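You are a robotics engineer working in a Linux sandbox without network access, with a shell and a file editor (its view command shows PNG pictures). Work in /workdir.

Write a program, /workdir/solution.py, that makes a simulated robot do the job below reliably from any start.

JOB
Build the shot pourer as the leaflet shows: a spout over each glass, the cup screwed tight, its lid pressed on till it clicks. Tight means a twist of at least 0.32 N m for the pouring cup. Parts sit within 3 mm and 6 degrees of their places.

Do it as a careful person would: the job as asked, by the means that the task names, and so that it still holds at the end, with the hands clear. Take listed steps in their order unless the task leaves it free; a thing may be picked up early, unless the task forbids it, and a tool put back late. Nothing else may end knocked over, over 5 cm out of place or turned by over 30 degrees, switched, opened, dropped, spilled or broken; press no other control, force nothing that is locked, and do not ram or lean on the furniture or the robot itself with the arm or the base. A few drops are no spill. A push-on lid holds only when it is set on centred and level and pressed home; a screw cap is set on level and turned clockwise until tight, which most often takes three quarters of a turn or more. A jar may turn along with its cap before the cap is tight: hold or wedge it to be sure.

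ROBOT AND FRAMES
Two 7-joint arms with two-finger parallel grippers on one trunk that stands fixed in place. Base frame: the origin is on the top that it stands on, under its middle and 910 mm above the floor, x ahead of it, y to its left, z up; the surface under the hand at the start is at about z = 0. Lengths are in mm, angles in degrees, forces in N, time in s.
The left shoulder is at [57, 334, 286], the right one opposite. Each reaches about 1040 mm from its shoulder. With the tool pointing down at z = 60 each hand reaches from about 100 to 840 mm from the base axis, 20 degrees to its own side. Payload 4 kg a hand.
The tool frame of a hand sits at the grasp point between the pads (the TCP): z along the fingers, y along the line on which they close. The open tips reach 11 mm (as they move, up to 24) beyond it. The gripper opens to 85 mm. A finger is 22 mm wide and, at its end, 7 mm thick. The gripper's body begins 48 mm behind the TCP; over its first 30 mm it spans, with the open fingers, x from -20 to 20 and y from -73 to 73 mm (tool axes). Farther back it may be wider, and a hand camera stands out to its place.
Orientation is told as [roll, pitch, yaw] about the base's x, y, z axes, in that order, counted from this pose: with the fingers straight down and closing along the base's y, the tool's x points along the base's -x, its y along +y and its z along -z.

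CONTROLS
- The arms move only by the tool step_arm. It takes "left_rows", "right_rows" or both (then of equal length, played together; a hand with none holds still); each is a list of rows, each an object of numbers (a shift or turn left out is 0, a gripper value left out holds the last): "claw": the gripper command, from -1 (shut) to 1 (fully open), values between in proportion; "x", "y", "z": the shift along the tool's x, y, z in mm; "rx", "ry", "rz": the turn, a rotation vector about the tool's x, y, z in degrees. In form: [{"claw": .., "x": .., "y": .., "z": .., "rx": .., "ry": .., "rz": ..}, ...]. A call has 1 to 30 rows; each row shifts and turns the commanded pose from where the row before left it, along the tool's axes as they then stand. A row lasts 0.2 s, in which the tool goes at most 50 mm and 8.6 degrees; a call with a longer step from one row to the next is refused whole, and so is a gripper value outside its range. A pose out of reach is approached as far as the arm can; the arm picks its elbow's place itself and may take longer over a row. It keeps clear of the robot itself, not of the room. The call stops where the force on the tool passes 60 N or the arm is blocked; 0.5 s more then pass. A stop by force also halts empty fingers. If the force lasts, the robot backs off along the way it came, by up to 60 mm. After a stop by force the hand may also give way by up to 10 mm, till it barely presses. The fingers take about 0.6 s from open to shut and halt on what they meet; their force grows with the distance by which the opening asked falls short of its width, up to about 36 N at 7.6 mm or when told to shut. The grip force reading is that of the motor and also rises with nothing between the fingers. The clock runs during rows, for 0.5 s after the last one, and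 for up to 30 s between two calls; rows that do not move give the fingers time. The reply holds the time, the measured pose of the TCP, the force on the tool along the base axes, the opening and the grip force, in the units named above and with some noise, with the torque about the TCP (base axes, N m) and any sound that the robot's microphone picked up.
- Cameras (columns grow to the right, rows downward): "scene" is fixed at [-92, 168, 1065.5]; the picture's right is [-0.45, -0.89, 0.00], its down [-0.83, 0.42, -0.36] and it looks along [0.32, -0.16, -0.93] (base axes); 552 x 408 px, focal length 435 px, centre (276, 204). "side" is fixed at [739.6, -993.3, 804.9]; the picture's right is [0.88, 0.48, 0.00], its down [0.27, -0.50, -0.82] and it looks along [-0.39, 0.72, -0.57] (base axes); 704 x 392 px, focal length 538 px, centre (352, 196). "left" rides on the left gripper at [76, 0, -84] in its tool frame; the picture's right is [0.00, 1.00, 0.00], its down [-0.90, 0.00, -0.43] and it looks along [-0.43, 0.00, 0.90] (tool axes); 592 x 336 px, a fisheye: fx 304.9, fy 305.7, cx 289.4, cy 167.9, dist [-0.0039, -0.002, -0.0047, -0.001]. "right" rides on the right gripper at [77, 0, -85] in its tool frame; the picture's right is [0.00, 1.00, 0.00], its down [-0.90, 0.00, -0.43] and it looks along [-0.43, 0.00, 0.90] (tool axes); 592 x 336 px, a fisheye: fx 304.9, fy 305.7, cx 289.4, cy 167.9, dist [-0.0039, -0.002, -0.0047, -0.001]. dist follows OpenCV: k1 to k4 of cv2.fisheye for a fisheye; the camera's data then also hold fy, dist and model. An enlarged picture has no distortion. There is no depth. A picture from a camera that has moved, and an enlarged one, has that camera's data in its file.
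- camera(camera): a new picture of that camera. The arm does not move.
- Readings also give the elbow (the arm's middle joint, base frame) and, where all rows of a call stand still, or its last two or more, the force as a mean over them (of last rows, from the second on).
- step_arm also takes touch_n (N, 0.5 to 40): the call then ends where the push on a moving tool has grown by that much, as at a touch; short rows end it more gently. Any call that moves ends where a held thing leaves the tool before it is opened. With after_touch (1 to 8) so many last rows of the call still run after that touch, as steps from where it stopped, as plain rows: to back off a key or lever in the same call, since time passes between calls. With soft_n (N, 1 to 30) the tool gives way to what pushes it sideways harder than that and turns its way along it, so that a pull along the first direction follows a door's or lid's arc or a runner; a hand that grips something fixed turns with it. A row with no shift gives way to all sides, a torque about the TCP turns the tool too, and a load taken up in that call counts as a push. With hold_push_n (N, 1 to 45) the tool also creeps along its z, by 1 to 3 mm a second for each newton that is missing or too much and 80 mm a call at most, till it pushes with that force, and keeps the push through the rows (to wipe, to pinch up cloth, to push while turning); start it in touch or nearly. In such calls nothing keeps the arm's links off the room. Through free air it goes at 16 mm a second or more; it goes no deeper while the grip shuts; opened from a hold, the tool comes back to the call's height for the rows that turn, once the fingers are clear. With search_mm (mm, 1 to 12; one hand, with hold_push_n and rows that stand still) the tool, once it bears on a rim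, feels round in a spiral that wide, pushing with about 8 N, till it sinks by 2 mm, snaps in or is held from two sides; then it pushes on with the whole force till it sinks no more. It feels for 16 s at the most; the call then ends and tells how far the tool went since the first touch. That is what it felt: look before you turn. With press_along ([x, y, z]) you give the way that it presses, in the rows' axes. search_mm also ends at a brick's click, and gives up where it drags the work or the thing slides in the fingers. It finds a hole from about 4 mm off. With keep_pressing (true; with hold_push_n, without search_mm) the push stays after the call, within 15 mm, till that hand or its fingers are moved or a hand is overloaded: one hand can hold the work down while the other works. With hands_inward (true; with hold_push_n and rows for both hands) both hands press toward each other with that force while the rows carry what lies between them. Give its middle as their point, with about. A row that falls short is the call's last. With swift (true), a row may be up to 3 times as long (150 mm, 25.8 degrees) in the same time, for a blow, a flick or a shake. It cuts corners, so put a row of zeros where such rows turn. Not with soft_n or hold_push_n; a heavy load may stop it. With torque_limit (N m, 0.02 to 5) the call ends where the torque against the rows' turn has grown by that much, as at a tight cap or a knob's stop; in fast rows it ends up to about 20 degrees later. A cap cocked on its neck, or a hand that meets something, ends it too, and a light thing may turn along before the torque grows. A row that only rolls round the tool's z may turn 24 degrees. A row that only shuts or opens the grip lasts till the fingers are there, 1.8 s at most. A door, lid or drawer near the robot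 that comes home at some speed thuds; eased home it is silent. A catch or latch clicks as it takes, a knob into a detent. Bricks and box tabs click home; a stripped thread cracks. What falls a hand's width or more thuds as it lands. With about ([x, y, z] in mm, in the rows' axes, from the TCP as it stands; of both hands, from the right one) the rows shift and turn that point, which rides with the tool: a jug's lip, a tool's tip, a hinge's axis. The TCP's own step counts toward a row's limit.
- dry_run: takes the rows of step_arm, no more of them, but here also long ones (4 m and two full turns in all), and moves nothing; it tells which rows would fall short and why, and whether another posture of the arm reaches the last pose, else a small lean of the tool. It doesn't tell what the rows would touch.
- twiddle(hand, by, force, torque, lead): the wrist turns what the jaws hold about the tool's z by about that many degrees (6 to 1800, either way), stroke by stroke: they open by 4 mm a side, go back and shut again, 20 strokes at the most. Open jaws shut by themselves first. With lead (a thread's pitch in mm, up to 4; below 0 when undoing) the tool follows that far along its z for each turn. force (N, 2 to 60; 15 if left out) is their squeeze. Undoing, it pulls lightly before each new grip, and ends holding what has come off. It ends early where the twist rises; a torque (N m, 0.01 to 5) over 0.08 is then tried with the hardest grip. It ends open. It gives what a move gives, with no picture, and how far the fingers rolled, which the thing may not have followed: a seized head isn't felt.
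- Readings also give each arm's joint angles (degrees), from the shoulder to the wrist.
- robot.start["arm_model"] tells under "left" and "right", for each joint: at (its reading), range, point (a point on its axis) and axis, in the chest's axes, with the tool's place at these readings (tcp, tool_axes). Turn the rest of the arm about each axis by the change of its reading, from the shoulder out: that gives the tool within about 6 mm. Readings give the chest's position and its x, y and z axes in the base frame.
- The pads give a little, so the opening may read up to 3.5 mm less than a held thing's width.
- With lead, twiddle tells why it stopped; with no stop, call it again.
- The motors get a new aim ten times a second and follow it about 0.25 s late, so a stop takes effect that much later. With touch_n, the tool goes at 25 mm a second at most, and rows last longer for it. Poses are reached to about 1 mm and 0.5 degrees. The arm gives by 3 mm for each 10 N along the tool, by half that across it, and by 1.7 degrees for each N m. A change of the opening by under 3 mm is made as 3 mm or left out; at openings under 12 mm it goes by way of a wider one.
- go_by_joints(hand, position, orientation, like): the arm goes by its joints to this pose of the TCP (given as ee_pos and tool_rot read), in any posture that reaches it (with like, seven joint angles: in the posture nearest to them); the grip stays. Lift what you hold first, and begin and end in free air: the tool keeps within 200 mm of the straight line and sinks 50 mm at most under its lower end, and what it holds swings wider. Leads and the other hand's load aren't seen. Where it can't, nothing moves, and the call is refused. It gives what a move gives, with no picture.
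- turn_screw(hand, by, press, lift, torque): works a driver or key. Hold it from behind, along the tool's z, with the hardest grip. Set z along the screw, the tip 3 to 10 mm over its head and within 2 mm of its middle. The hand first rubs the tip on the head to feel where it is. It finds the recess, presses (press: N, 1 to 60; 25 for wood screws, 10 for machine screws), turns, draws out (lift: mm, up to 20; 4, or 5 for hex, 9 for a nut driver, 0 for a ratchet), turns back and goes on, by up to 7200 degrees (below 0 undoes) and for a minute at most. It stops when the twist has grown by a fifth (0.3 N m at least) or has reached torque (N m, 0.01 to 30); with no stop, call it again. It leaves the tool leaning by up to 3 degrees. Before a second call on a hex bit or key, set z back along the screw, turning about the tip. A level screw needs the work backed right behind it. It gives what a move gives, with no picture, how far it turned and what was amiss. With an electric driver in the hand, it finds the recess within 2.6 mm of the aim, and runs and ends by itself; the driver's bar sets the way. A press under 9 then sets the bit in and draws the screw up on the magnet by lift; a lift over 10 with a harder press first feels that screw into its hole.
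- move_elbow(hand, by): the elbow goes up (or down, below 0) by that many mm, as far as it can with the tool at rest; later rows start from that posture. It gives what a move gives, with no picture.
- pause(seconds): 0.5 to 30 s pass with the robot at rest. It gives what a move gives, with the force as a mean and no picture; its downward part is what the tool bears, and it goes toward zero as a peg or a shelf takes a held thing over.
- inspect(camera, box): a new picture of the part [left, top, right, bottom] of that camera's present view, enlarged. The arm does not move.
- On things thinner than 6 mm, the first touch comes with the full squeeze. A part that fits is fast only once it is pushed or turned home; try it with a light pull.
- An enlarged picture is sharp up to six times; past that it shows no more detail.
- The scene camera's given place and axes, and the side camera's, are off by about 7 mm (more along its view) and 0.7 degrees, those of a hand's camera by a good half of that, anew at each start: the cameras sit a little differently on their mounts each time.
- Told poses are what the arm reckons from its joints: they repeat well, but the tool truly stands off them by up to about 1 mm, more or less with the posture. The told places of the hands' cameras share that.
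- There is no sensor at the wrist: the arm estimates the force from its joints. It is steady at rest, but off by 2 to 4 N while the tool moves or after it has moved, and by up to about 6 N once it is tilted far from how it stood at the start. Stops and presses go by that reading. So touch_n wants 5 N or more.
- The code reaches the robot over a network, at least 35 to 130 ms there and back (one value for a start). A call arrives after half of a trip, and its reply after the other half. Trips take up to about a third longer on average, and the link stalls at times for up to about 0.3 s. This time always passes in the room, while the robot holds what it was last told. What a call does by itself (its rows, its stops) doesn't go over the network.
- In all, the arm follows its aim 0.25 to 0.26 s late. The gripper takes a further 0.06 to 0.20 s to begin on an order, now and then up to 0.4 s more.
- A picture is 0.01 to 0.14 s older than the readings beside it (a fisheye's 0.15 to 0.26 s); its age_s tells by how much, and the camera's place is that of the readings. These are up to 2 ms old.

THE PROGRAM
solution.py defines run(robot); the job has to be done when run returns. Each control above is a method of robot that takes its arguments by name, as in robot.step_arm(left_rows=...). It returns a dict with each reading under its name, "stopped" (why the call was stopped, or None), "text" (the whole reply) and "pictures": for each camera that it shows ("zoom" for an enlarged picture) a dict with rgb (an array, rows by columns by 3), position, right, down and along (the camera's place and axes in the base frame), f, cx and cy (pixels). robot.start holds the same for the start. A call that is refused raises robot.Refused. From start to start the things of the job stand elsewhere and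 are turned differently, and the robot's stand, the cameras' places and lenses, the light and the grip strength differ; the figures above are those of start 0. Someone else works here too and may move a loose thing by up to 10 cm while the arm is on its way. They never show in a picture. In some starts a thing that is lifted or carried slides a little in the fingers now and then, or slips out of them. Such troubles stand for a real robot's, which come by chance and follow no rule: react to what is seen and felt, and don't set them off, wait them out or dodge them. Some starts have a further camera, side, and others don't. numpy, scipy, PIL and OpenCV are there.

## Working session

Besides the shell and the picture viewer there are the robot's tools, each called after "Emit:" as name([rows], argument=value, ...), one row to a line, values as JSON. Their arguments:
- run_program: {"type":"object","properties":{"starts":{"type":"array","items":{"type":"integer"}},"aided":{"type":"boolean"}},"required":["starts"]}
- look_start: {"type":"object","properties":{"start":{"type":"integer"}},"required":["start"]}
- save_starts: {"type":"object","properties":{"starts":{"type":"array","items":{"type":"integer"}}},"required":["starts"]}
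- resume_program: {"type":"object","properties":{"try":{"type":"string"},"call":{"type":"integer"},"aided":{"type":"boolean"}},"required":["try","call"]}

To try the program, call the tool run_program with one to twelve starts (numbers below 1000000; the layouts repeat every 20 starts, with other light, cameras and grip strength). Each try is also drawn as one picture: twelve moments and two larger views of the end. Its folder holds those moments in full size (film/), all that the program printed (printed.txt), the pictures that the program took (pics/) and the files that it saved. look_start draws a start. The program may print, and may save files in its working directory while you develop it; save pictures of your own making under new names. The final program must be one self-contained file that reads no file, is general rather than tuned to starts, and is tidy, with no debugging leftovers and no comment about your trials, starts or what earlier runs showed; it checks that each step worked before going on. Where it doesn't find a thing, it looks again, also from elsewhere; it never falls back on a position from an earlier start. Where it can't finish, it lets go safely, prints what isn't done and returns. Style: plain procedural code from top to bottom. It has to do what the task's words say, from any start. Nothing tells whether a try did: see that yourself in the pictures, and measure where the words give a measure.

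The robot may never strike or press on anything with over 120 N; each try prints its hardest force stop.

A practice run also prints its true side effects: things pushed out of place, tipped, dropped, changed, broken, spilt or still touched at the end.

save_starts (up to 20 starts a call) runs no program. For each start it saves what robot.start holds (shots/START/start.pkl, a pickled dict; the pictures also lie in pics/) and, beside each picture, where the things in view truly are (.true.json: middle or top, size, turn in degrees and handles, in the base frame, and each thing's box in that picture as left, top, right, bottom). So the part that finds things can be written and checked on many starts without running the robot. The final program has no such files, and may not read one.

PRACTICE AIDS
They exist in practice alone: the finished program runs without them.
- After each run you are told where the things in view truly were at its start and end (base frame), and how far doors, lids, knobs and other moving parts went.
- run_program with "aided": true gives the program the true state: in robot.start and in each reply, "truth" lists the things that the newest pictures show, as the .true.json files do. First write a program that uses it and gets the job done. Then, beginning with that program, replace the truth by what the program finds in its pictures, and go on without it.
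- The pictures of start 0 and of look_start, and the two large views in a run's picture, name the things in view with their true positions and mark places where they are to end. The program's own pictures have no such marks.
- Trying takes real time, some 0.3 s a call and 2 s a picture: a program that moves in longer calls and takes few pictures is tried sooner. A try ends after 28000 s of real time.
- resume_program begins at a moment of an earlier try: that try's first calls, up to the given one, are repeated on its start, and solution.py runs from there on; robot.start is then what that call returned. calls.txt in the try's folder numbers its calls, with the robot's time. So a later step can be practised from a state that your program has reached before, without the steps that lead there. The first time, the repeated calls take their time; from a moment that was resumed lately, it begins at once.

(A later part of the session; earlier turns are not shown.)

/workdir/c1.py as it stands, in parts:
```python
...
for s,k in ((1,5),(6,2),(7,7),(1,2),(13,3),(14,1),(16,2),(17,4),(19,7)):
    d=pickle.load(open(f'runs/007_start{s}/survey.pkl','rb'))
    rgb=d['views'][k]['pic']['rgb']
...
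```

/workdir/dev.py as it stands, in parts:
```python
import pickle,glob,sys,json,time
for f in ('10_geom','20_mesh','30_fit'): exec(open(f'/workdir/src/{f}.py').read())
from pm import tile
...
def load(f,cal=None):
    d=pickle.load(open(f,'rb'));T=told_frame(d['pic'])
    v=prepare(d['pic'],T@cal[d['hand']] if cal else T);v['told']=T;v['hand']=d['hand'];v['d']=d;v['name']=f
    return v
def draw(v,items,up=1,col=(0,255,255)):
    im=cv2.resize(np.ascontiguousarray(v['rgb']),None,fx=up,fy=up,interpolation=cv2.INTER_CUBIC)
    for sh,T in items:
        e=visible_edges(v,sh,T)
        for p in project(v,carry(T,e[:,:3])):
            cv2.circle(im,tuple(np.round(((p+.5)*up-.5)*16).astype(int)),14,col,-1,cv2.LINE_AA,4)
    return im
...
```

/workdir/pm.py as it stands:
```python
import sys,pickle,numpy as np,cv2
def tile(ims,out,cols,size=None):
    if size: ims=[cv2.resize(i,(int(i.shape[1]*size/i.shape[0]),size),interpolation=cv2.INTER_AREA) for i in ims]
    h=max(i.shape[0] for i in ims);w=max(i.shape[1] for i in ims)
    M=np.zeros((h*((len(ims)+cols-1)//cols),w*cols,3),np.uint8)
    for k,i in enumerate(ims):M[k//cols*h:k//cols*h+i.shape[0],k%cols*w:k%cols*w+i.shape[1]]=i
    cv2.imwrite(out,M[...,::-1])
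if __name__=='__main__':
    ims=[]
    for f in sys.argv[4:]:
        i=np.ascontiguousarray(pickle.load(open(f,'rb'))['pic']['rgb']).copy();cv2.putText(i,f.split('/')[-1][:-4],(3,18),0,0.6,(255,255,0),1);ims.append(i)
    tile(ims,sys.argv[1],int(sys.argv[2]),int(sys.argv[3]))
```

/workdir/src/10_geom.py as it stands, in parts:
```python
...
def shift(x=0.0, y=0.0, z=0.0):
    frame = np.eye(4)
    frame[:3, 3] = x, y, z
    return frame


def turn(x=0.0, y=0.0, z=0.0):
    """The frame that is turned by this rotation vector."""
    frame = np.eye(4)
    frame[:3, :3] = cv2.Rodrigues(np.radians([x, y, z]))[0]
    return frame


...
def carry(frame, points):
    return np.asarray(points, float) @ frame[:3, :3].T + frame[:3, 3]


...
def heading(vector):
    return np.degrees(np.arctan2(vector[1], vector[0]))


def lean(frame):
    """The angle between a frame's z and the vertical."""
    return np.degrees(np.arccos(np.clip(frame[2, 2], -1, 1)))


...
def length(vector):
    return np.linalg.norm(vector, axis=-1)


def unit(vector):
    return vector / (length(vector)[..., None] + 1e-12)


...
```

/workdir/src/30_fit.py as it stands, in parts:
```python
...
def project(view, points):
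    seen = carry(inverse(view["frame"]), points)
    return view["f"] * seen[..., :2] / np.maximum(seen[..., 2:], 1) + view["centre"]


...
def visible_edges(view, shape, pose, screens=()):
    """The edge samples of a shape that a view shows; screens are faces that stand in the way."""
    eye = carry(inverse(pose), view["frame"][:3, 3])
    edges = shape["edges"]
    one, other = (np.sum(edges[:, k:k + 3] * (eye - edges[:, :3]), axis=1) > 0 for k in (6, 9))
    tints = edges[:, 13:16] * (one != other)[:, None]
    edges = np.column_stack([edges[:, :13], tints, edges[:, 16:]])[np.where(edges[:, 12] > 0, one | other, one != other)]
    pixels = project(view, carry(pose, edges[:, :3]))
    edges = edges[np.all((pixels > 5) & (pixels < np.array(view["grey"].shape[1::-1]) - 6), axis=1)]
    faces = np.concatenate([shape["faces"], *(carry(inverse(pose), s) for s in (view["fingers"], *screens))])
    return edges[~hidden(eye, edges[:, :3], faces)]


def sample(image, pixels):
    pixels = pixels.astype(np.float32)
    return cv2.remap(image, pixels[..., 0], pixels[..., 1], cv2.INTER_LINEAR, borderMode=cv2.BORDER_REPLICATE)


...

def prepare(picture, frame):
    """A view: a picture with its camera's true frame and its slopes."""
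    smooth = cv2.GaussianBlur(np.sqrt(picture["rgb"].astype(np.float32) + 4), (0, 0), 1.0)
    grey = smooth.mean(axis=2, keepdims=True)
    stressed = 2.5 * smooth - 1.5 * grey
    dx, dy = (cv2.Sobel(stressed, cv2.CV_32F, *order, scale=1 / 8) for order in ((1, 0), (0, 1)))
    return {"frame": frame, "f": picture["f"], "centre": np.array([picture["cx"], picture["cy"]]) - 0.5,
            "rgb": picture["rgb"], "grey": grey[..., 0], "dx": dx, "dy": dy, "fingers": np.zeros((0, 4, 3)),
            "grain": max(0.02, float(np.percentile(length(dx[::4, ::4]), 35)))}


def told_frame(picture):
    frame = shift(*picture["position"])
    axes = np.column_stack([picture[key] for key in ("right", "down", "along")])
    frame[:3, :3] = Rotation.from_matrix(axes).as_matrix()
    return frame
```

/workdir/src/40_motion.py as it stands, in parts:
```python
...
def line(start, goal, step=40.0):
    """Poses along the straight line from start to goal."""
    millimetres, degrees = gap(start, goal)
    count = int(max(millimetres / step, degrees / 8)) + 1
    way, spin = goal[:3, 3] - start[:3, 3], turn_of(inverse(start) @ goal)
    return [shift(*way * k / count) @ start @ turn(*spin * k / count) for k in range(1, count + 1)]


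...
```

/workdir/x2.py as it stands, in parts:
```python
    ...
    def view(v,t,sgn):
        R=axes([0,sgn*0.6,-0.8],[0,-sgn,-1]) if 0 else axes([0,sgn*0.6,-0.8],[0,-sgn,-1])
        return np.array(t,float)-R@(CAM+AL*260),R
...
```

View /workdir/start0/pics/000_scene.png

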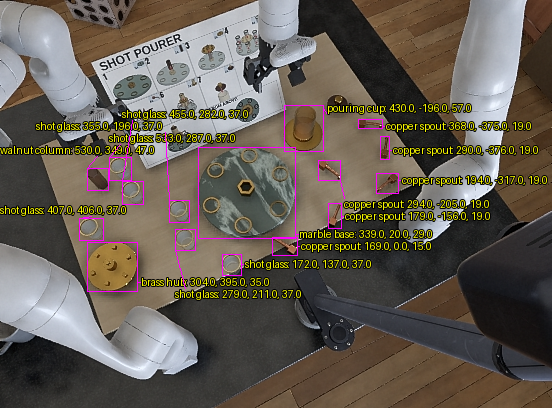

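```bash
cd /workdir && cat sv.py; python -c "
import pickle
from pm import tile
d=pickle.load(open('runs/007_start3/survey.pkl','rb'))
print([v['pic']['rgb'].shape for v in d['views']],[round(v['pic']['f']) for v in d['views']])
tile([v['pic']['rgb'] for v in d['views']],'v/a.png',4,460)
"
```

```text
import pickle,sys
from pm import tile
d=pickle.load(open(sys.argv[1],'rb'))
tile([v['pic']['rgb'] for v in d['views']],'v/a.png',4,440);print([round(v['pic']['f']) for v in d['views']])
[(592, 592, 3), (592, 592, 3), (592, 592, 3), (592, 592, 3), (592, 592, 3), (592, 592, 3), (592, 592, 3), (592, 592, 3)] [607, 605, 607, 605, 607, 605, 607, 605]
```

View /workdir/v/a.png

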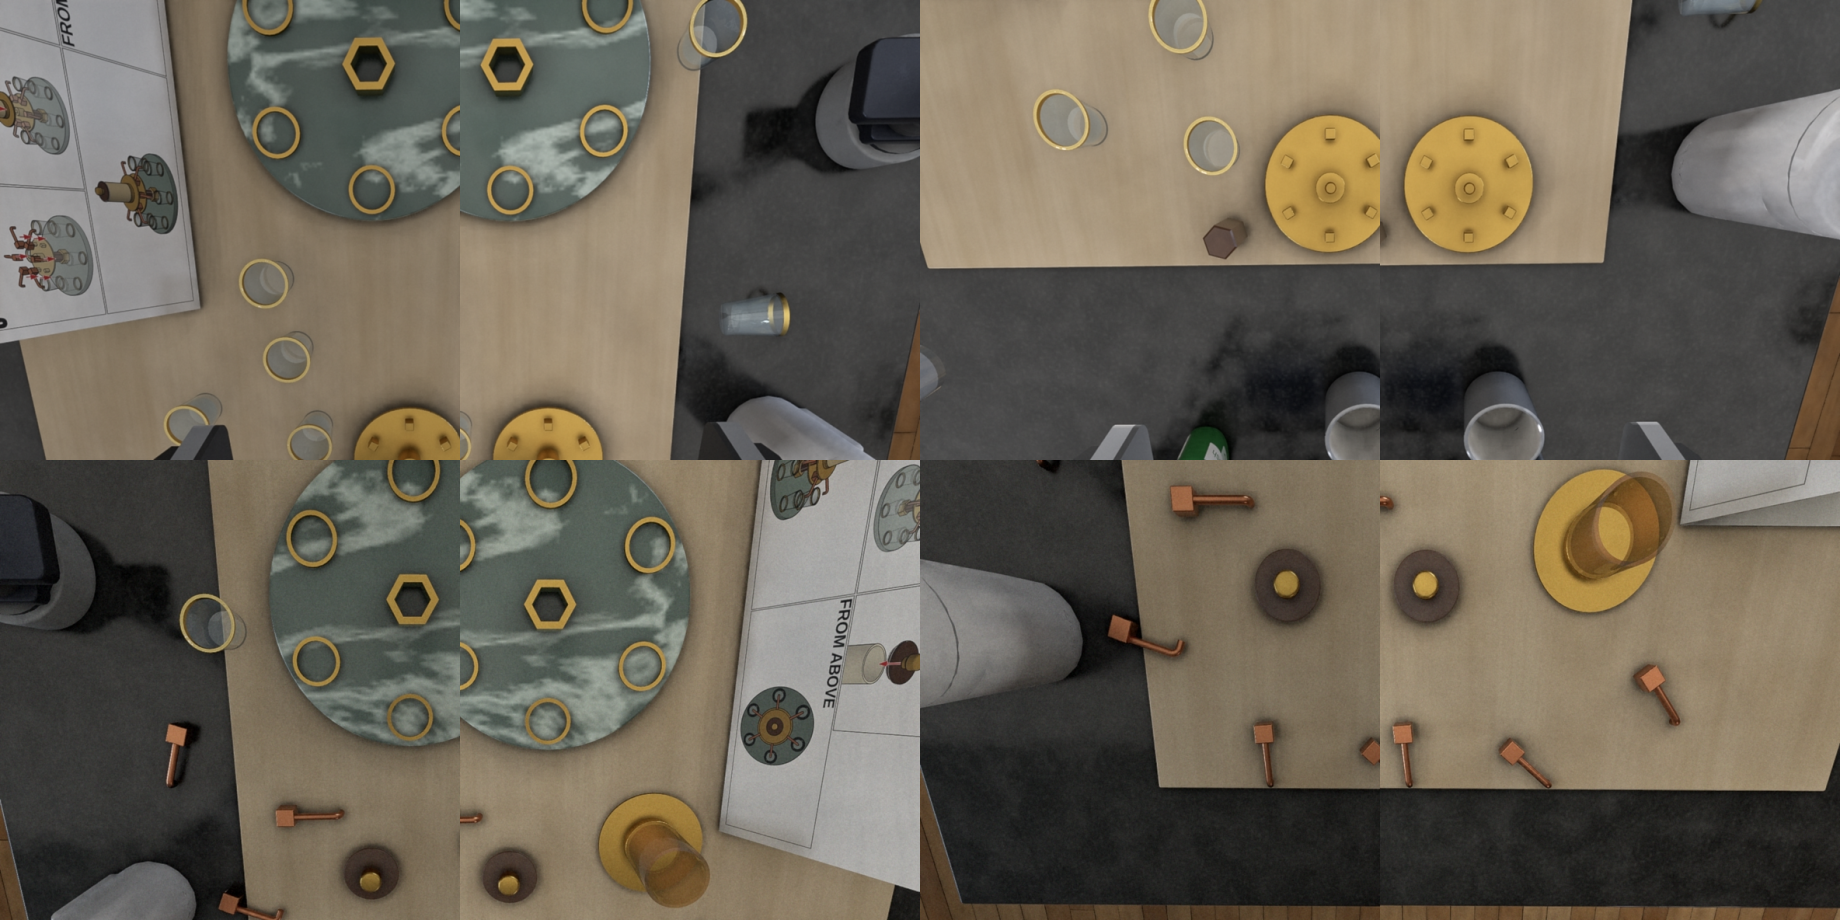

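```bash
cd /workdir && cat > c2.py <<'E'
from dev import *
ims=[]
X,Y=np.meshgrid(np.arange(760,-40,-2.),np.arange(680,-680,-2.),indexing='ij')
G=np.dstack([X,Y,0*X+9])
for s in (1,3,6,7,10,13,14,16,17,19):
    d=pickle.load(open(f'runs/007_start{s}/survey.pkl','rb'))
    M=np.zeros(G.shape,np.uint8);best=np.full(X.shape,1e9)
    for w in d['views']:
        v=prepare(w['pic'],told_frame(w['pic']));p=project(v,G)
        dist=np.where(np.all((p>0)&(p<591),2),length(p-(296,250))+1000*(p[...,1]>530),1e9)
        m=dist<best;best=np.minimum(best,dist);M[m]=sample(v['rgb'],p)[m]
    for x in (165,520):cv2.line(M,(0,(760-x)//2),(680,(760-x)//2),(0,255,255),1)
    b=[t for t in d['truth'] if t['name']=='marble base'][0]['centre']
    for y in (-440,-200,200,440):cv2.line(M,(int(680-y-b[1])//2,0),(int(680-y-b[1])//2,400),(0,255,255),1)
    cv2.putText(M,f'{s} {b[:2]}',(3,18),0,0.6,(255,255,0),1);ims.append(M)
tile(ims[:9],'v/a.png',3)
E
python c2.py
```

```text
(no output)
```

View /workdir/v/a.png

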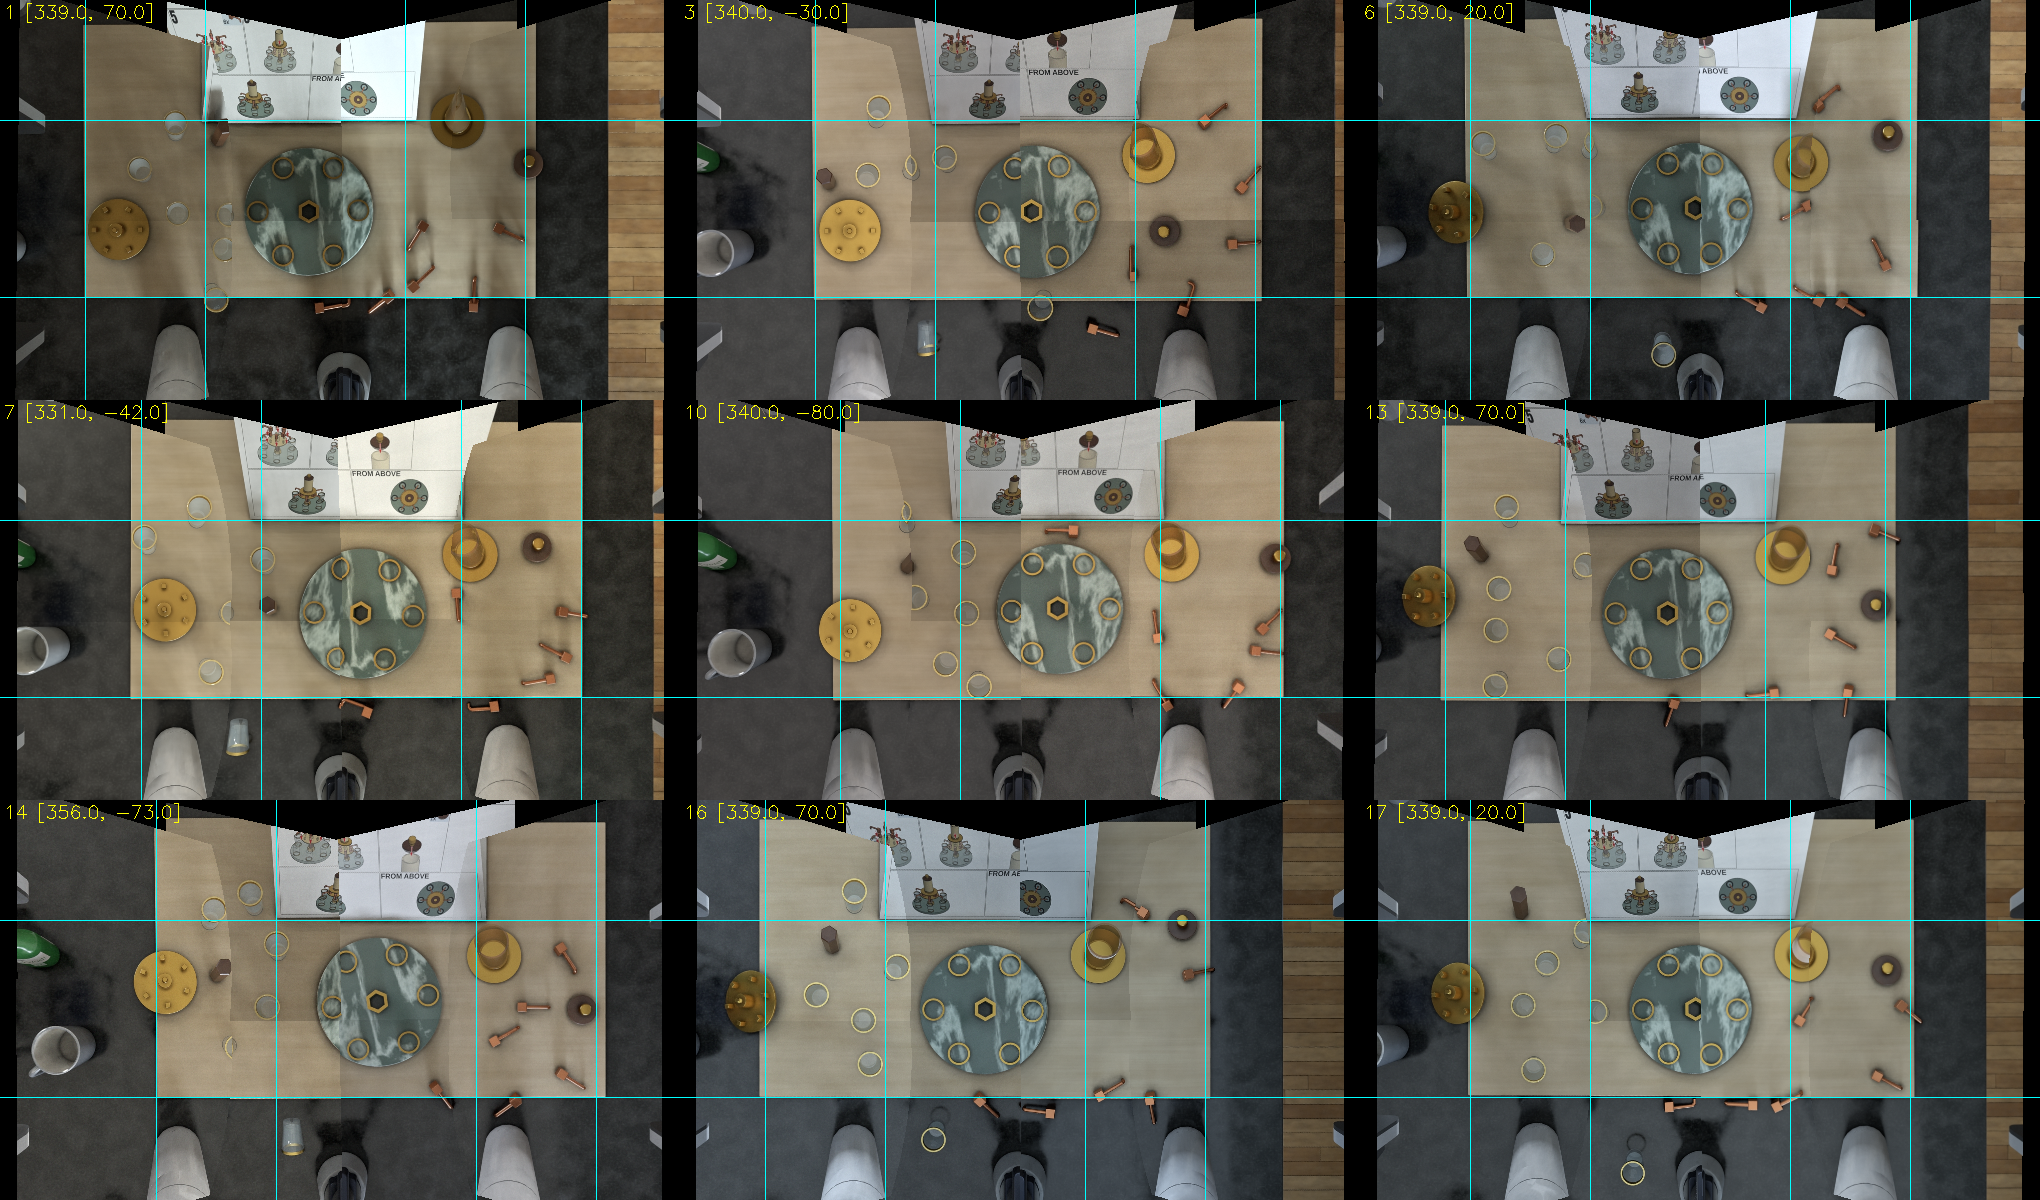

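```bash
cd /workdir
cat > c3.py <<'E'
from dev import *
D='runs/005_start0/';cal=pickle.load(open('cal0.pkl','rb'))
ims=[pickle.load(open(D+n+'.pkl','rb'))['pic']['rgb'] for n in ('fing85','fing26','spout_inz','spout_in','hub_inz','cup_inz','lid_inz','grip0','grip2')]
tile(ims,'v/a.png',5,380)
E
python c3.py
```

```text
(no output)
```

View /workdir/v/a.png

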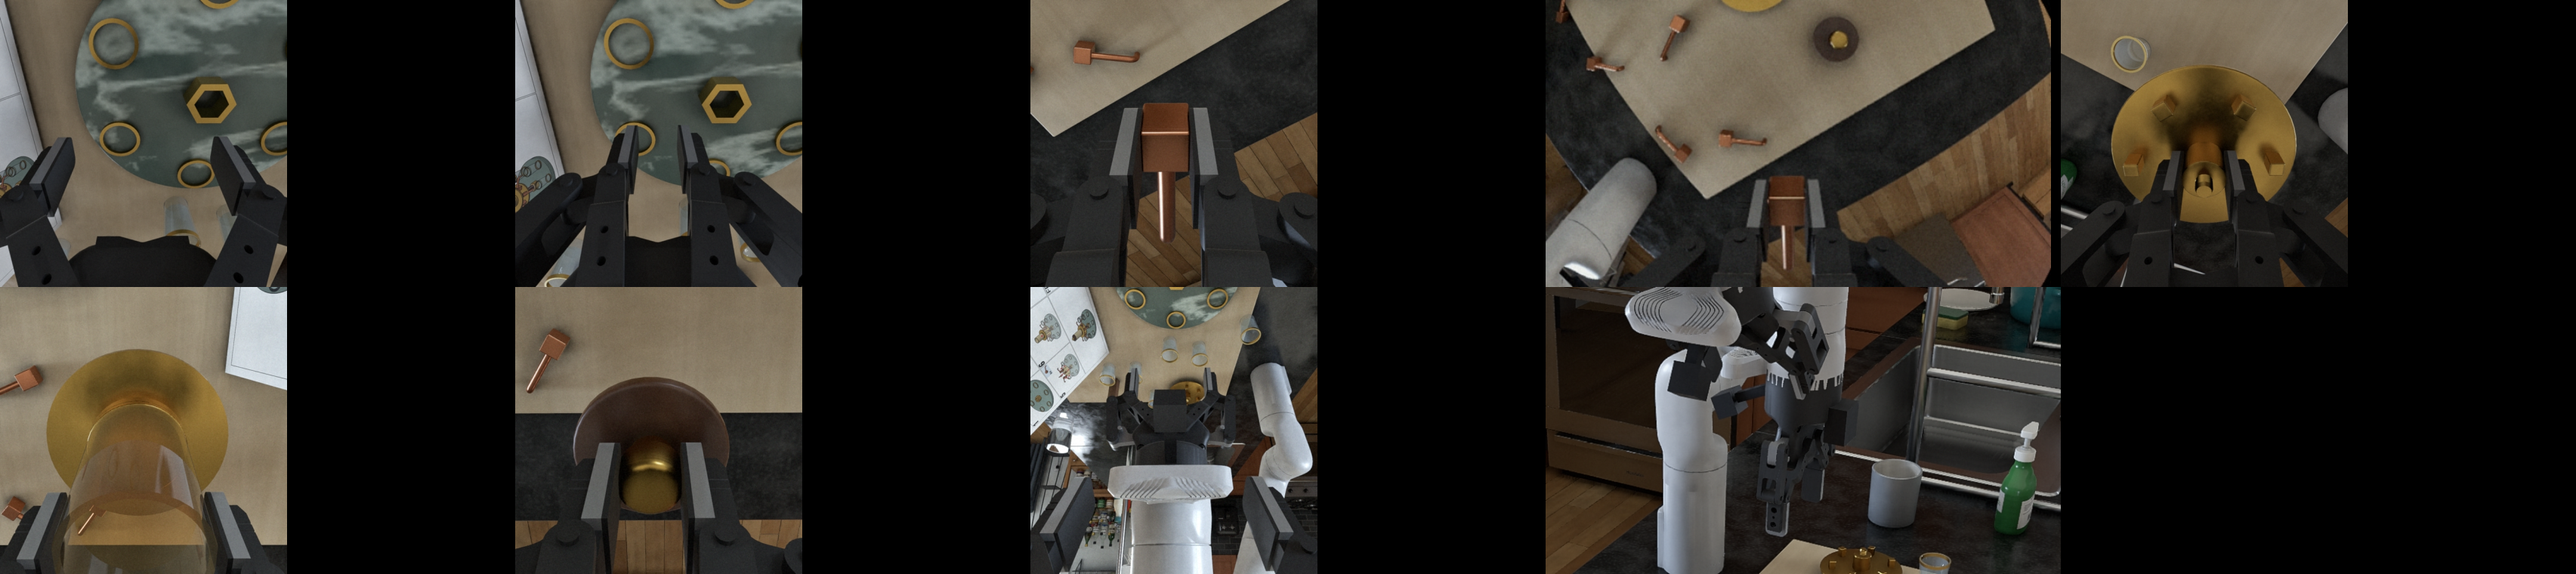

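```bash
cd /workdir && cat > src/20_mesh.py <<'E'
# ---------------------------------------------------------------- shapes

PLAIN, GOLD, COPPER = (0, 0, 0), (0.5, 0.3, -0.8), (0.8, -0.5, -0.3)


def lathe(profile, sides=36, frame=np.eye(4), tint=PLAIN, skip=(), spacing=2.5, clear=False):
    """A body from its (radius, height) profile, which runs outward, up and inward again.

    With few sides it is a prism, the radius being that of its flats, one of which faces x.
    Its edges are points, each with its direction, the normals of its two faces, whether it is sharp, and the
    tint by which the body stands out. Corners of the profile named in skip give no edge. Its skin is points
    all over it, with their tint. A clear body hides nothing."""
    profile = np.array(profile, float)
    angles = (np.arange(sides + 1) - 0.5) * 2 * np.pi / sides
    radii = profile[:, :1] / np.cos(np.pi / sides)
    grid = carry(frame, np.dstack([radii * np.cos(angles), radii * np.sin(angles), profile[:, 1:] + 0 * angles]))
    faces = np.stack([grid[:-1, :-1], grid[:-1, 1:], grid[1:, 1:], grid[1:, :-1]], axis=2)
    normals = unit(np.cross(faces[:, :, 2] - faces[:, :, 0], faces[:, :, 3] - faces[:, :, 1]))
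    edges, skin = [], []
    for i, (radius, height) in enumerate(profile):
        lines = []
        if radius > 0 and i not in skip:
            lines.append((grid[i, :-1], grid[i, 1:], normals[max(i - 1, 0)], normals[min(i, len(faces) - 1)], True))
        if i < len(faces) and abs(profile[i + 1, 1] - height) > 1.6:
            lines.append((grid[i, :-1], grid[i + 1, :-1], np.roll(normals[i], 1, axis=0), normals[i], sides <= 6))
        for start, end, one, other, sharp in lines:
            count = max(1, round(length(end[0] - start[0]) / spacing))
            for share in (np.arange(count) + 0.5) / count:
                edges.append(np.column_stack([start + share * (end - start), unit(end - start), one, other,
                                              np.full(sides, sharp), np.tile(tint, (sides, 1))]))
    for lower, upper in zip(grid, grid[1:]):
        for loop in np.linspace(lower, upper, int(length(upper - lower).max() / spacing) + 2):
            places = np.linspace(0, sides, int(length(np.diff(loop, axis=0)).sum() / spacing) + 2)
            skin.append(np.column_stack([np.interp(places, range(sides + 1), column) for column in loop.T]))
    skin = np.vstack(skin)
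    return {"edges": np.vstack(edges), "faces": faces.reshape(-1, 4, 3)[:0 if clear else None],
            "skin": np.column_stack([skin, np.tile(tint, (len(skin), 1))])}


def joined(*bodies):
    return {key: np.concatenate([body[key] for body in bodies]) for key in bodies[0]}


def block(frame, size, **options):
    """A box that stands on the frame's origin."""
    stretch = np.diag([size[0] / 2, size[1] / 2, 1, 1])
    return lathe([(0, 0), (1, 0), (1, size[2]), (0, size[2])], 4, frame @ stretch, **options)


def pipe(*corners, radius):
    """A copper tube through these (x, z) corners."""
    return joined(*(lathe([(radius, 0), (radius, np.hypot(x1 - x0, z1 - z0))], 16,
                          shift(x0, 0, z0) @ turn(y=heading((z1 - z0, x1 - x0))), COPPER, skip=(0, 1), spacing=2)
                    for (x0, z0), (x1, z1) in zip(corners, corners[1:])))


SIX = [turn(z=60 * k) for k in range(6)]
RINGS = [side @ shift(98.1, 0, 18.7) for side in SIX]
PEGS = [side @ shift(44.4, 0, 19.5) for side in SIX]
SHAPES = {
    "base": joined(
        lathe([(125, 0), (125, 18.7), (0, 18.7)], 96, skip=(0,), spacing=12),
        lathe([(19.1, 18.7), (19.1, 40), (13.15, 40), (13.15, 18.7)], 6, tint=GOLD, skip=(0, 3)),
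        *(lathe([(21.26, 0), (21.26, 5.1), (17.54, 5.1), (17.54, 0)], 36, ring, GOLD, (0, 3)) for ring in RINGS)),
    "column": lathe([(0, 0), (11.5, 0), (13, 1.5), (13, 73.5), (11.5, 75), (0, 75)], 6, tint=COPPER, skip=(1, 4)),
    "hub": joined(
        lathe([(19.1, 0), (19.1, 15.8)], 6, tint=GOLD, skip=(1,)),
        lathe([(0, 15.8), (60, 15.8), (60, 19.5), (0, 19.5)], 72, tint=GOLD, skip=(1,)),
        lathe([(13, 19.5), (13, 41.8), (5, 41.8), (5, 48.5), (4, 51), (0, 51)], skip=(0, 2, 3)),
        *(block(peg, (9, 9, 12.8), skip=(1,), spacing=2) for peg in PEGS)),
    "glass": joined(
        lathe([(21, 50), (22.3, 55), (19.75, 55), (19.4, 50), (21, 50)], 48, tint=GOLD, skip=(0, 3, 4)),
        lathe([(16.85, 0), (20.7, 50)], 48, skip=(1,), clear=True)),
    "spout": joined(
        block(np.eye(4), (17.7, 17.7, 19.3), tint=COPPER, spacing=1.7),
        pipe((8.85, 15), (47, 13.5), (52, 12.6), (54.2, 7.5), (54.2, 0), radius=3.35)),
    "cup": joined(
        lathe([(0, 0), (54, 0), (54, 3.8), (28.1, 3.8), (28.1, 15.2), (0, 15.2)], 72, tint=GOLD, skip=(1, 3)),
        lathe([(28, 15.2), (28, 96), (25, 96), (25, 15.2)], 48, skip=(0, 3), spacing=3, clear=True)),
    "lid": joined(
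        lathe([(0, 0), (22.9, 0), (24.4, 1.5), (24.4, 8)], 48, tint=COPPER, skip=(1, 2, 3)),
        lathe([(0, 8), (28.8, 8), (28.8, 12.3), (0, 12.3)], 48, tint=COPPER, skip=(1,)),
        lathe([(0, 21.5), (10.85, 21.5), (10.85, 32.5), (8.85, 34.5), (0, 34.5)], tint=GOLD, skip=(1, 2, 3))),
}


def fingers(opening):
    """The frames of the two finger pads in the tool's frame, each on the middle of a pad's tip."""
    tip = np.sqrt(57.15 ** 2 - (opening / 2 - 5.5) ** 2) - 33.15
    return [turn(z=angle) @ shift(0, opening / 2 + 3.25, tip) @ turn(y=180) for angle in (0, 180)]


E
cat > c4.py <<'E'
from dev import *
for k,s in SHAPES.items():print(k,{a:len(b) for a,b in s.items()})
ims=[]
cal=pickle.load(open('cal0.pkl','rb'))
for w in (0,26,44,60,85):
    v=load(f'runs/005_start0/fing{w}.pkl',cal);r=v['d']['r'];op=r['left_opening']
    T=shift(*r['left_ee_pos']);T[:3,:3]=Rotation.from_euler('xyz',r['left_tool_rot'],degrees=True).as_matrix()@np.diag([-1.,1,-1])
    sh=joined(*[block(f,(22,6.5,37.5)) for f in fingers(op)])
    scr=joined(*[block(f@shift(0,3,19)@turn(x=-8),(26,17,60)) for f in fingers(op)],block(shift(z=-48)@turn(y=180),(44,90,60)))
    ims.append(draw(v,[(sh,T),(scr,T)]))
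tile(ims,'v/a.png',3)
E
python c4.py
```

```text
base {'edges': 1782, 'faces': 858, 'skin': 5044}
column {'edges': 246, 'faces': 30, 'skin': 1526}
hub {'edges': 1086, 'faces': 474, 'skin': 7064}
glass {'edges': 1296, 'faces': 192, 'skin': 1767}
spout {'edges': 588, 'faces': 76, 'skin': 1371}
cup {'edges': 3408, 'faces': 360, 'skin': 7539}
lid {'edges': 516, 'faces': 432, 'skin': 2326}
```

View /workdir/v/a.png

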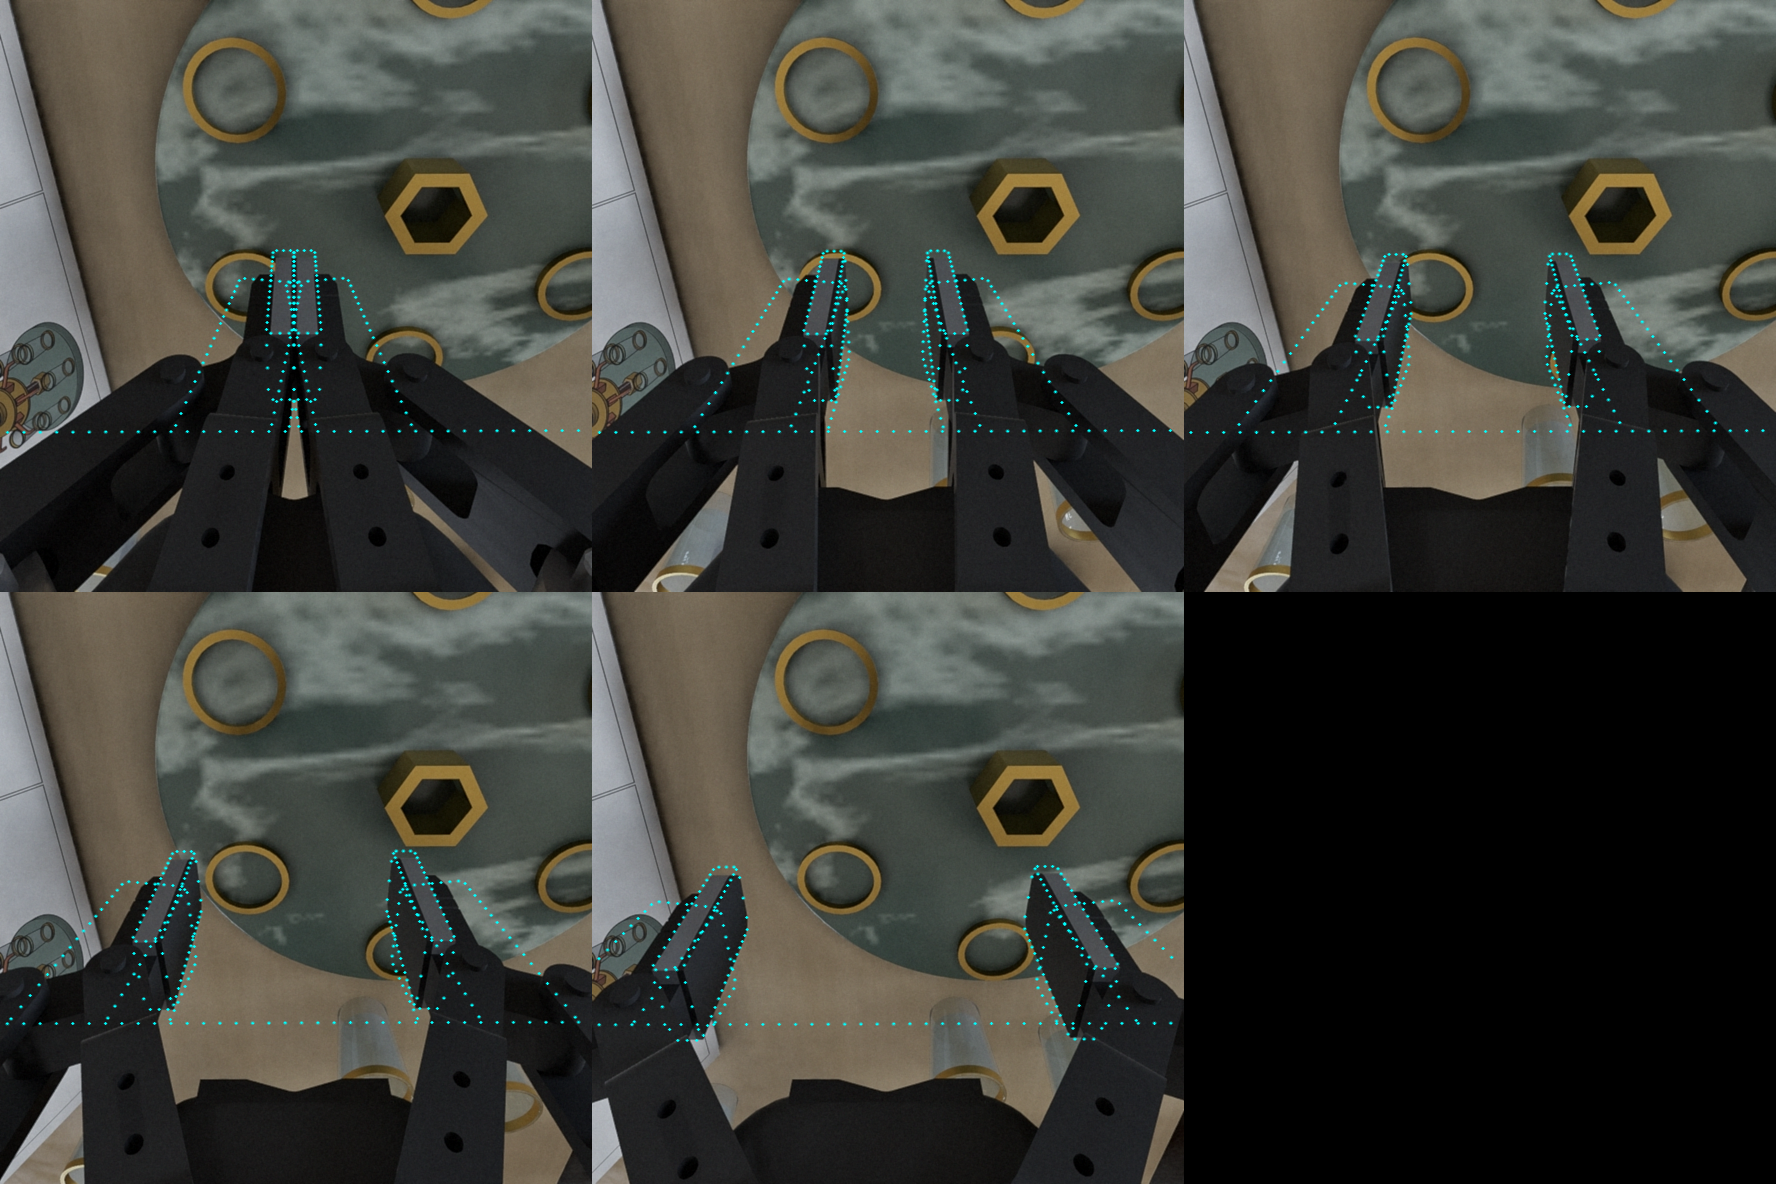

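```bash
cd /workdir && python - <<'E'
s=open('src/20_mesh.py').read()
i=s.index('def fingers')
s=s[:i]+'''def tip(opening):
    """How far the fingertips reach beyond the TCP."""
    return np.sqrt(57.15 ** 2 - (opening / 2 - 5.5) ** 2) - 33.15


def finger_faces(opening):
    """The faces, in the tool's frame, by which the gripper blocks its own camera's view."""
    pad = shift(0, opening / 2 + 3.25, tip(opening) - 1) @ turn(y=180)
    boxes = [(pad, (22, 6.5, 37)), (pad @ shift(0, 3, 19) @ turn(x=-8), (26, 15, 60)),
             (pad @ shift(0, 30, 42), (30, 44, 40)), (shift(0, 36, -62) @ turn(y=180), (44, 74, 40))]
    faces = np.concatenate([block(*box, spacing=99)["faces"] for box in boxes])
    return np.concatenate([faces, carry(turn(z=180), faces)])


'''
open('src/20_mesh.py','w').write(s)
s=open('src/30_fit.py').read()
i=s.index('def prepare');j=s.index('def told_frame')
s=s[:i]+'''def prepare(picture, frame, fingers):
    """A view: a picture's slopes and tints, with its camera's true frame and the fingers that stand in it."""
    rgb = picture["rgb"].astype(np.float32)
    smooth = cv2.GaussianBlur(np.sqrt(rgb + 4), (0, 0), 1.0)
    stressed = 2.5 * smooth - 1.5 * smooth.mean(axis=2, keepdims=True)
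    dx, dy = (cv2.Sobel(stressed, cv2.CV_32F, *order, scale=1 / 8) for order in ((1, 0), (0, 1)))
    red, green, blue = np.log(cv2.GaussianBlur(rgb, (0, 0), 1.0) + 12).transpose(2, 0, 1)
    hue = red - green - 0.7 * (green - blue) + 0.04
    return {"frame": frame, "f": picture["f"], "centre": np.array([picture["cx"], picture["cy"]]) - 0.5,
            "size": np.array(hue.shape[::-1]), "fingers": fingers, "dx": dx, "dy": dy,
            "grain": max(0.02, float(np.percentile(length(dx[::4, ::4]), 35))),
            COPPER: np.clip(hue / 0.2, -0.2, 1), GOLD: np.clip(np.minimum(-hue, green - blue - 0.17) / 0.2, -0.2, 1)}


'''+s[j:]
s=s.replace('''(pixels < np.array(view["grey"].shape[1::-1]) - 6)''','''(pixels < view["size"] - 6)''')
open('src/30_fit.py','w').write(s)
E
cat > src/35_find.py <<'E'
# ---------------------------------------------------------------- finding the parts

PIXEL = 2.5
TINTS = {"base": GOLD, "hub": GOLD, "cup": GOLD, "glass": GOLD, "column": COPPER, "spout": COPPER, "lid": COPPER}
SYMMETRY = {"base": 60, "column": 60, "hub": 60, "spout": 360, "glass": 0, "cup": 0, "lid": 0}
TIPPED = {"column": [turn(y=90)], "glass": [turn(y=84)], "cup": [turn(y=106)], "lid": [turn(y=129)],
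          "spout": [turn(x=90), turn(x=-90), turn(x=180), turn(y=-90)]}


def stood(kind, attitude, x=0.0, y=0.0, z=0.0):
    """The pose in which a part, turned so, rests with its middle over this point."""
    points = carry(attitude, SHAPES[kind]["skin"][::5, :3]) - attitude[:3, 3]
    low, high = points.min(axis=0), points.max(axis=0)
    return shift(*((x, y, z) - np.r_[(low + high)[:2] / 2, low[2]] - attitude[:3, 3])) @ attitude


def ways_to_rest(kind):
    yaws = np.arange(0, SYMMETRY[kind] or 1, 5 if kind == "base" else 15)
    upright = [turn(z=yaw) for yaw in yaws]
    tipped = [turn(z=yaw) @ attitude for attitude in TIPPED.get(kind, ()) for yaw in range(0, 360, 15)]
    return [stood(kind, attitude) for attitude in upright + tipped]


RESTS = {kind: ways_to_rest(kind) for kind in SHAPES}
TINTED = {kind: shape["skin"][np.all(shape["skin"][:, 3:] == TINTS[kind], axis=1), :3] for kind, shape in SHAPES.items()}


def stencil(view, kind, pose, level):
    """Weights that answer to a part's tinted outline, as the view casts it on a level, and their corner there."""
    eye = view["frame"][:3, 3]
    rays = carry(pose, TINTED[kind]) - eye
    cast = np.round((eye[:2] + rays[:, :2] * (level - eye[2]) / rays[:, 2:]) / PIXEL).astype(int)
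    corner = cast.min(axis=0) - 3
    inside = np.zeros(cast.max(axis=0) - corner + 4, np.float32)
    inside[tuple((cast - corner).T)] = 1
    inside = cv2.morphologyEx(inside, cv2.MORPH_CLOSE, np.ones((2, 2)), anchor=(0, 0)) if False else inside
    around = cv2.dilate(inside, np.ones((5, 5))) - inside
    return inside / inside.sum() - around / around.sum(), corner


def guesses(view, kinds, floor):
    """Rough poses of parts that patches of their tint in the view hint at, the likeliest first."""
    level, first = floor + 15, np.array([-80, -340])
    plane = np.dstack([*(np.mgrid[:440, :680] + first[:, None, None]) * PIXEL, np.full((440, 680), level)])
    pixels = project(view, plane)
    shown = np.all((pixels > 0) & (pixels < view["size"] - 1), axis=2)
    found = []
    for tint in {TINTS[kind] for kind in kinds}:
        tinted = sample(cv2.GaussianBlur(view[tint], (0, 0), 0.8), pixels) * shown
        marked = (tinted > 0.15) & (tinted > cv2.blur(tinted, (7, 7)) + 0.1)
        spots = np.argwhere(marked[80:-80, 80:-80]) + 80
        tiles, counts = np.unique(spots // 24, axis=0, return_counts=True)
        for tile in tiles[counts > 8]:
            middle = (tile * 24 + 12 + first) * PIXEL
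            for kind in kinds:
                answers = []
                for rest in RESTS[kind] if TINTS[kind] == tint else ():
                    pose = shift(*middle, floor) @ rest
                    weights, corner = stencil(view, kind, pose, level)
                    low = corner - first - 22
                    window = tinted[low[0]:low[0] + weights.shape[0] + 44, low[1]:low[1] + weights.shape[1] + 44]
                    if min(low) < 0 or window.shape != tuple(np.add(weights.shape, 44)):
                        continue
                    answer = cv2.matchTemplate(window, weights, cv2.TM_CCORR)
                    best = np.array(np.unravel_index(answer.argmax(), answer.shape)) - 22
                    if abs(best).max() < 22:
                        answers.append((answer.max(), kind, shift(*best * PIXEL, 0) @ pose))
                found += sorted(answers, key=lambda answer: -answer[0])[:3]
    return sorted(found, key=lambda answer: -answer[0])


E
python - <<'E'
s=open('/workdir/dev.py').read()
s=s.replace("('10_geom','20_mesh','30_fit')","('10_geom','20_mesh','30_fit','35_find')")
s=s.replace("v=prepare(d['pic'],T@cal[d['hand']] if cal else T);","v=prepare(d['pic'],T@cal[d['hand']] if cal else T,np.zeros((0,4,3)));v['rgb']=d['pic']['rgb'];")
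s+='''
KIND={'marble base':'base','walnut column':'column','brass hub':'hub','shot glass':'glass','copper spout':'spout','pouring cup':'cup'}
def survey_views(s,run='007'):
    d=pickle.load(open(f'/workdir/runs/{run}_start{s}/survey.pkl','rb'));V=[]
    for w in d['views']:
        v=prepare(w['pic'],told_frame(w['pic']),carry(w['tool'],finger_faces(85)));v['rgb']=w['pic']['rgb'];v['hand']=w['hand'];v['told']=v['frame'];V.append(v)
    return V,d['truth']
def mid(kind,T):
    p=SHAPES[kind]['skin'][:,:3];return carry(T,(p.min(0)+p.max(0))/2)
'''
open('/workdir/dev.py','w').write(s)
E
cat > c5.py <<'E'
from dev import *
for s in (1,3):
    V,truth=survey_views(s);t=time.time()
    G=[(a,k,T,i) for i,v in enumerate(V) for a,k,T in guesses(v,list(SHAPES),9)]
    print(s,time.time()-t,len(G))
    for tr in truth:
        k=KIND[tr['name']]
        c=[(round(float(a),2),int(length(mid(k,T)[:2]-tr['centre'][:2])),int(lean(T)),i) for a,kk,T,i in G if kk==k and length(mid(k,T)[:2]-tr['centre'][:2])<20]
        print(k,tr['centre'],tr['tilt'],sorted(c)[::-1][:4])
    print([ (k,np.sum([a>0.25 for a,kk,T,i in G if kk==k])) for k in SHAPES])
E
python c5.py
```

```text
1 9.73285698890686 2405
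base [339.0, 70.0, 29.0] 0 [(0.49, 6, 0, 0), (0.48, 5, 0, 0), (0.48, 4, 0, 0), (0.48, 2, 0, 0)]
column [485.0, 247.0, 47.0] 0 [(0.49, 12, 0, 0), (0.49, 8, 0, 0), (0.49, 8, 0, 0), (0.49, 5, 0, 2)]
hub [304.0, 445.0, 35.0] 0 [(0.77, 5, 0, 3), (0.77, 5, 0, 3), (0.76, 5, 0, 3), (0.75, 5, 0, 2)]
glass [178.0, 260.0, 37.0] 0 [(0.53, 2, 0, 3), (0.49, 5, 0, 3), (0.42, 8, 0, 1), (0.42, 7, 0, 1)]
spout [175.0, -258.0, 15.0] 9 [(0.79, 12, 0, 6), (0.79, 9, 180, 6), (0.78, 12, 0, 6), (0.78, 9, 180, 6)]
glass [269.0, 244.0, 37.0] 0 [(0.34, 4, 0, 3), (0.33, 5, 0, 3), (0.32, 4, 0, 3), (0.32, 1, 0, 3)]
spout [157.0, -67.0, 16.0] 11 [(0.52, 8, 180, 4), (0.5, 8, 0, 4), (0.45, 3, 90, 1), (0.44, 1, 0, 1)]
glass [332.0, 236.0, 37.0] 0 [(0.28, 5, 0, 2), (0.28, 4, 0, 3), (0.28, 4, 0, 2), (0.28, 3, 0, 2)]
spout [150.0, 24.0, 7.0] 90 [(0.68, 16, 90, 4), (0.67, 16, 90, 4), (0.67, 16, 90, 4), (0.66, 16, 180, 4)]
glass [334.0, 329.0, 37.0] 0 [(0.2, 5, 0, 3), (0.2, 5, 0, 2), (0.12, 6, 84, 2), (0.1, 9, 0, 1)]
spout [209.0, -152.0, 19.0] 0 [(0.76, 10, 0, 4), (0.74, 10, 0, 4), (0.73, 10, 180, 4), (0.68, 12, 180, 4)]
glass [416.0, 398.0, 37.0] 0 [(0.24, 4, 0, 2), (0.23, 9, 0, 2), (0.13, 7, 84, 2)]
spout [288.0, -139.0, 19.0] 0 [(0.71, 10, 0, 4), (0.7, 10, 0, 5), (0.7, 10, 0, 4), (0.69, 13, 180, 4)]
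glass [499.0, 333.0, 37.0] 0 [(0.26, 4, 0, 2), (0.12, 13, 84, 2), (0.11, 6, 84, 2), (0.1, 2, 84, 2)]
spout [295.0, -329.0, 19.0] 0 [(0.75, 10, 0, 6), (0.74, 15, 90, 6), (0.74, 10, 0, 7), (0.73, 15, 90, 6)]
cup [519.0, -223.0, 57.0] 0 [(0.49, 12, 0, 7), (0.49, 12, 0, 7), (0.49, 12, 0, 5), (0.49, 9, 0, 7)]
[('base', np.int64(25)), ('column', np.int64(102)), ('hub', np.int64(30)), ('glass', np.int64(273)), ('spout', np.int64(114)), ('cup', np.int64(112)), ('lid', np.int64(116))]
3 13.56449294090271 3265
base [340.0, -30.0, 29.0] 0 [(0.52, 3, 0, 5), (0.5, 2, 0, 5), (0.48, 3, 0, 5), (0.47, 5, 0, 5)]
column [400.0, 387.0, 47.0] 0 [(0.41, 3, 0, 2), (0.4, 5, 0, 2), (0.4, 3, 0, 2), (0.36, 10, 0, 2)]
hub [304.0, 345.0, 35.0] 0 [(0.98, 6, 0, 3), (0.97, 6, 0, 3), (0.97, 6, 0, 3), (0.96, 6, 0, 3)]
glass [171.0, -51.0, 37.0] 0 [(0.5, 4, 0, 4), (0.49, 9, 0, 4), (0.4, 7, 0, 1), (0.39, 6, 0, 1)]
spout [107.0, -169.0, 10.0] 0 [(0.58, 3, 0, 4), (0.56, 3, 0, 4), (0.54, 2, 90, 4), (0.54, 2, 90, 4)]
glass [97.0, 191.0, 19.0] 84 [(0.27, 8, 84, 1), (0.27, 5, 84, 1)]
spout [241.0, -227.0, 19.0] 0 [(0.7, 4, 0, 4), (0.68, 4, 0, 6), (0.68, 4, 0, 4), (0.67, 5, 180, 6)]
glass [422.0, 222.0, 37.0] 0 [(0.41, 11, 0, 0), (0.41, 8, 0, 0), (0.29, 4, 0, 2), (0.2, 4, 84, 0)]
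spout [172.0, -335.0, 13.0] 85 [(0.66, 5, 90, 4), (0.65, 5, 90, 4), (0.65, 5, 90, 4), (0.65, 5, 90, 4)]
glass [405.0, 311.0, 37.0] 0 [(0.41, 8, 0, 2), (0.4, 7, 0, 2), (0.28, 13, 0, 0), (0.18, 5, 84, 2)]
spout [280.0, -443.0, 19.0] 0 [(0.61, 5, 180, 7), (0.61, 5, 180, 6), (0.6, 18, 90, 6), (0.59, 18, 90, 7)]
glass [438.0, 150.0, 37.0] 0 [(0.41, 6, 0, 0), (0.21, 7, 84, 0), (0.2, 7, 84, 0)]
spout [403.0, -453.0, 19.0] 0 [(0.66, 2, 0, 7), (0.64, 2, 0, 7), (0.62, 4, 180, 7), (0.59, 4, 180, 7)]
glass [526.0, 290.0, 37.0] 0 [(0.44, 3, 0, 2), (0.43, 9, 0, 2), (0.42, 8, 0, 2), (0.29, 14, 0, 0)]
spout [526.0, -385.0, 19.0] 0 [(0.62, 1, 0, 7), (0.62, 1, 0, 7), (0.61, 1, 180, 7), (0.61, 1, 0, 7)]
cup [450.0, -255.0, 57.0] 0 [(0.69, 2, 0, 7), (0.69, 2, 0, 7), (0.69, 0, 0, 7), (0.68, 2, 0, 7)]
[('base', np.int64(21)), ('column', np.int64(119)), ('hub', np.int64(60)), ('glass', np.int64(292)), ('spout', np.int64(185)), ('cup', np.int64(136)), ('lid', np.int64(133))]
```

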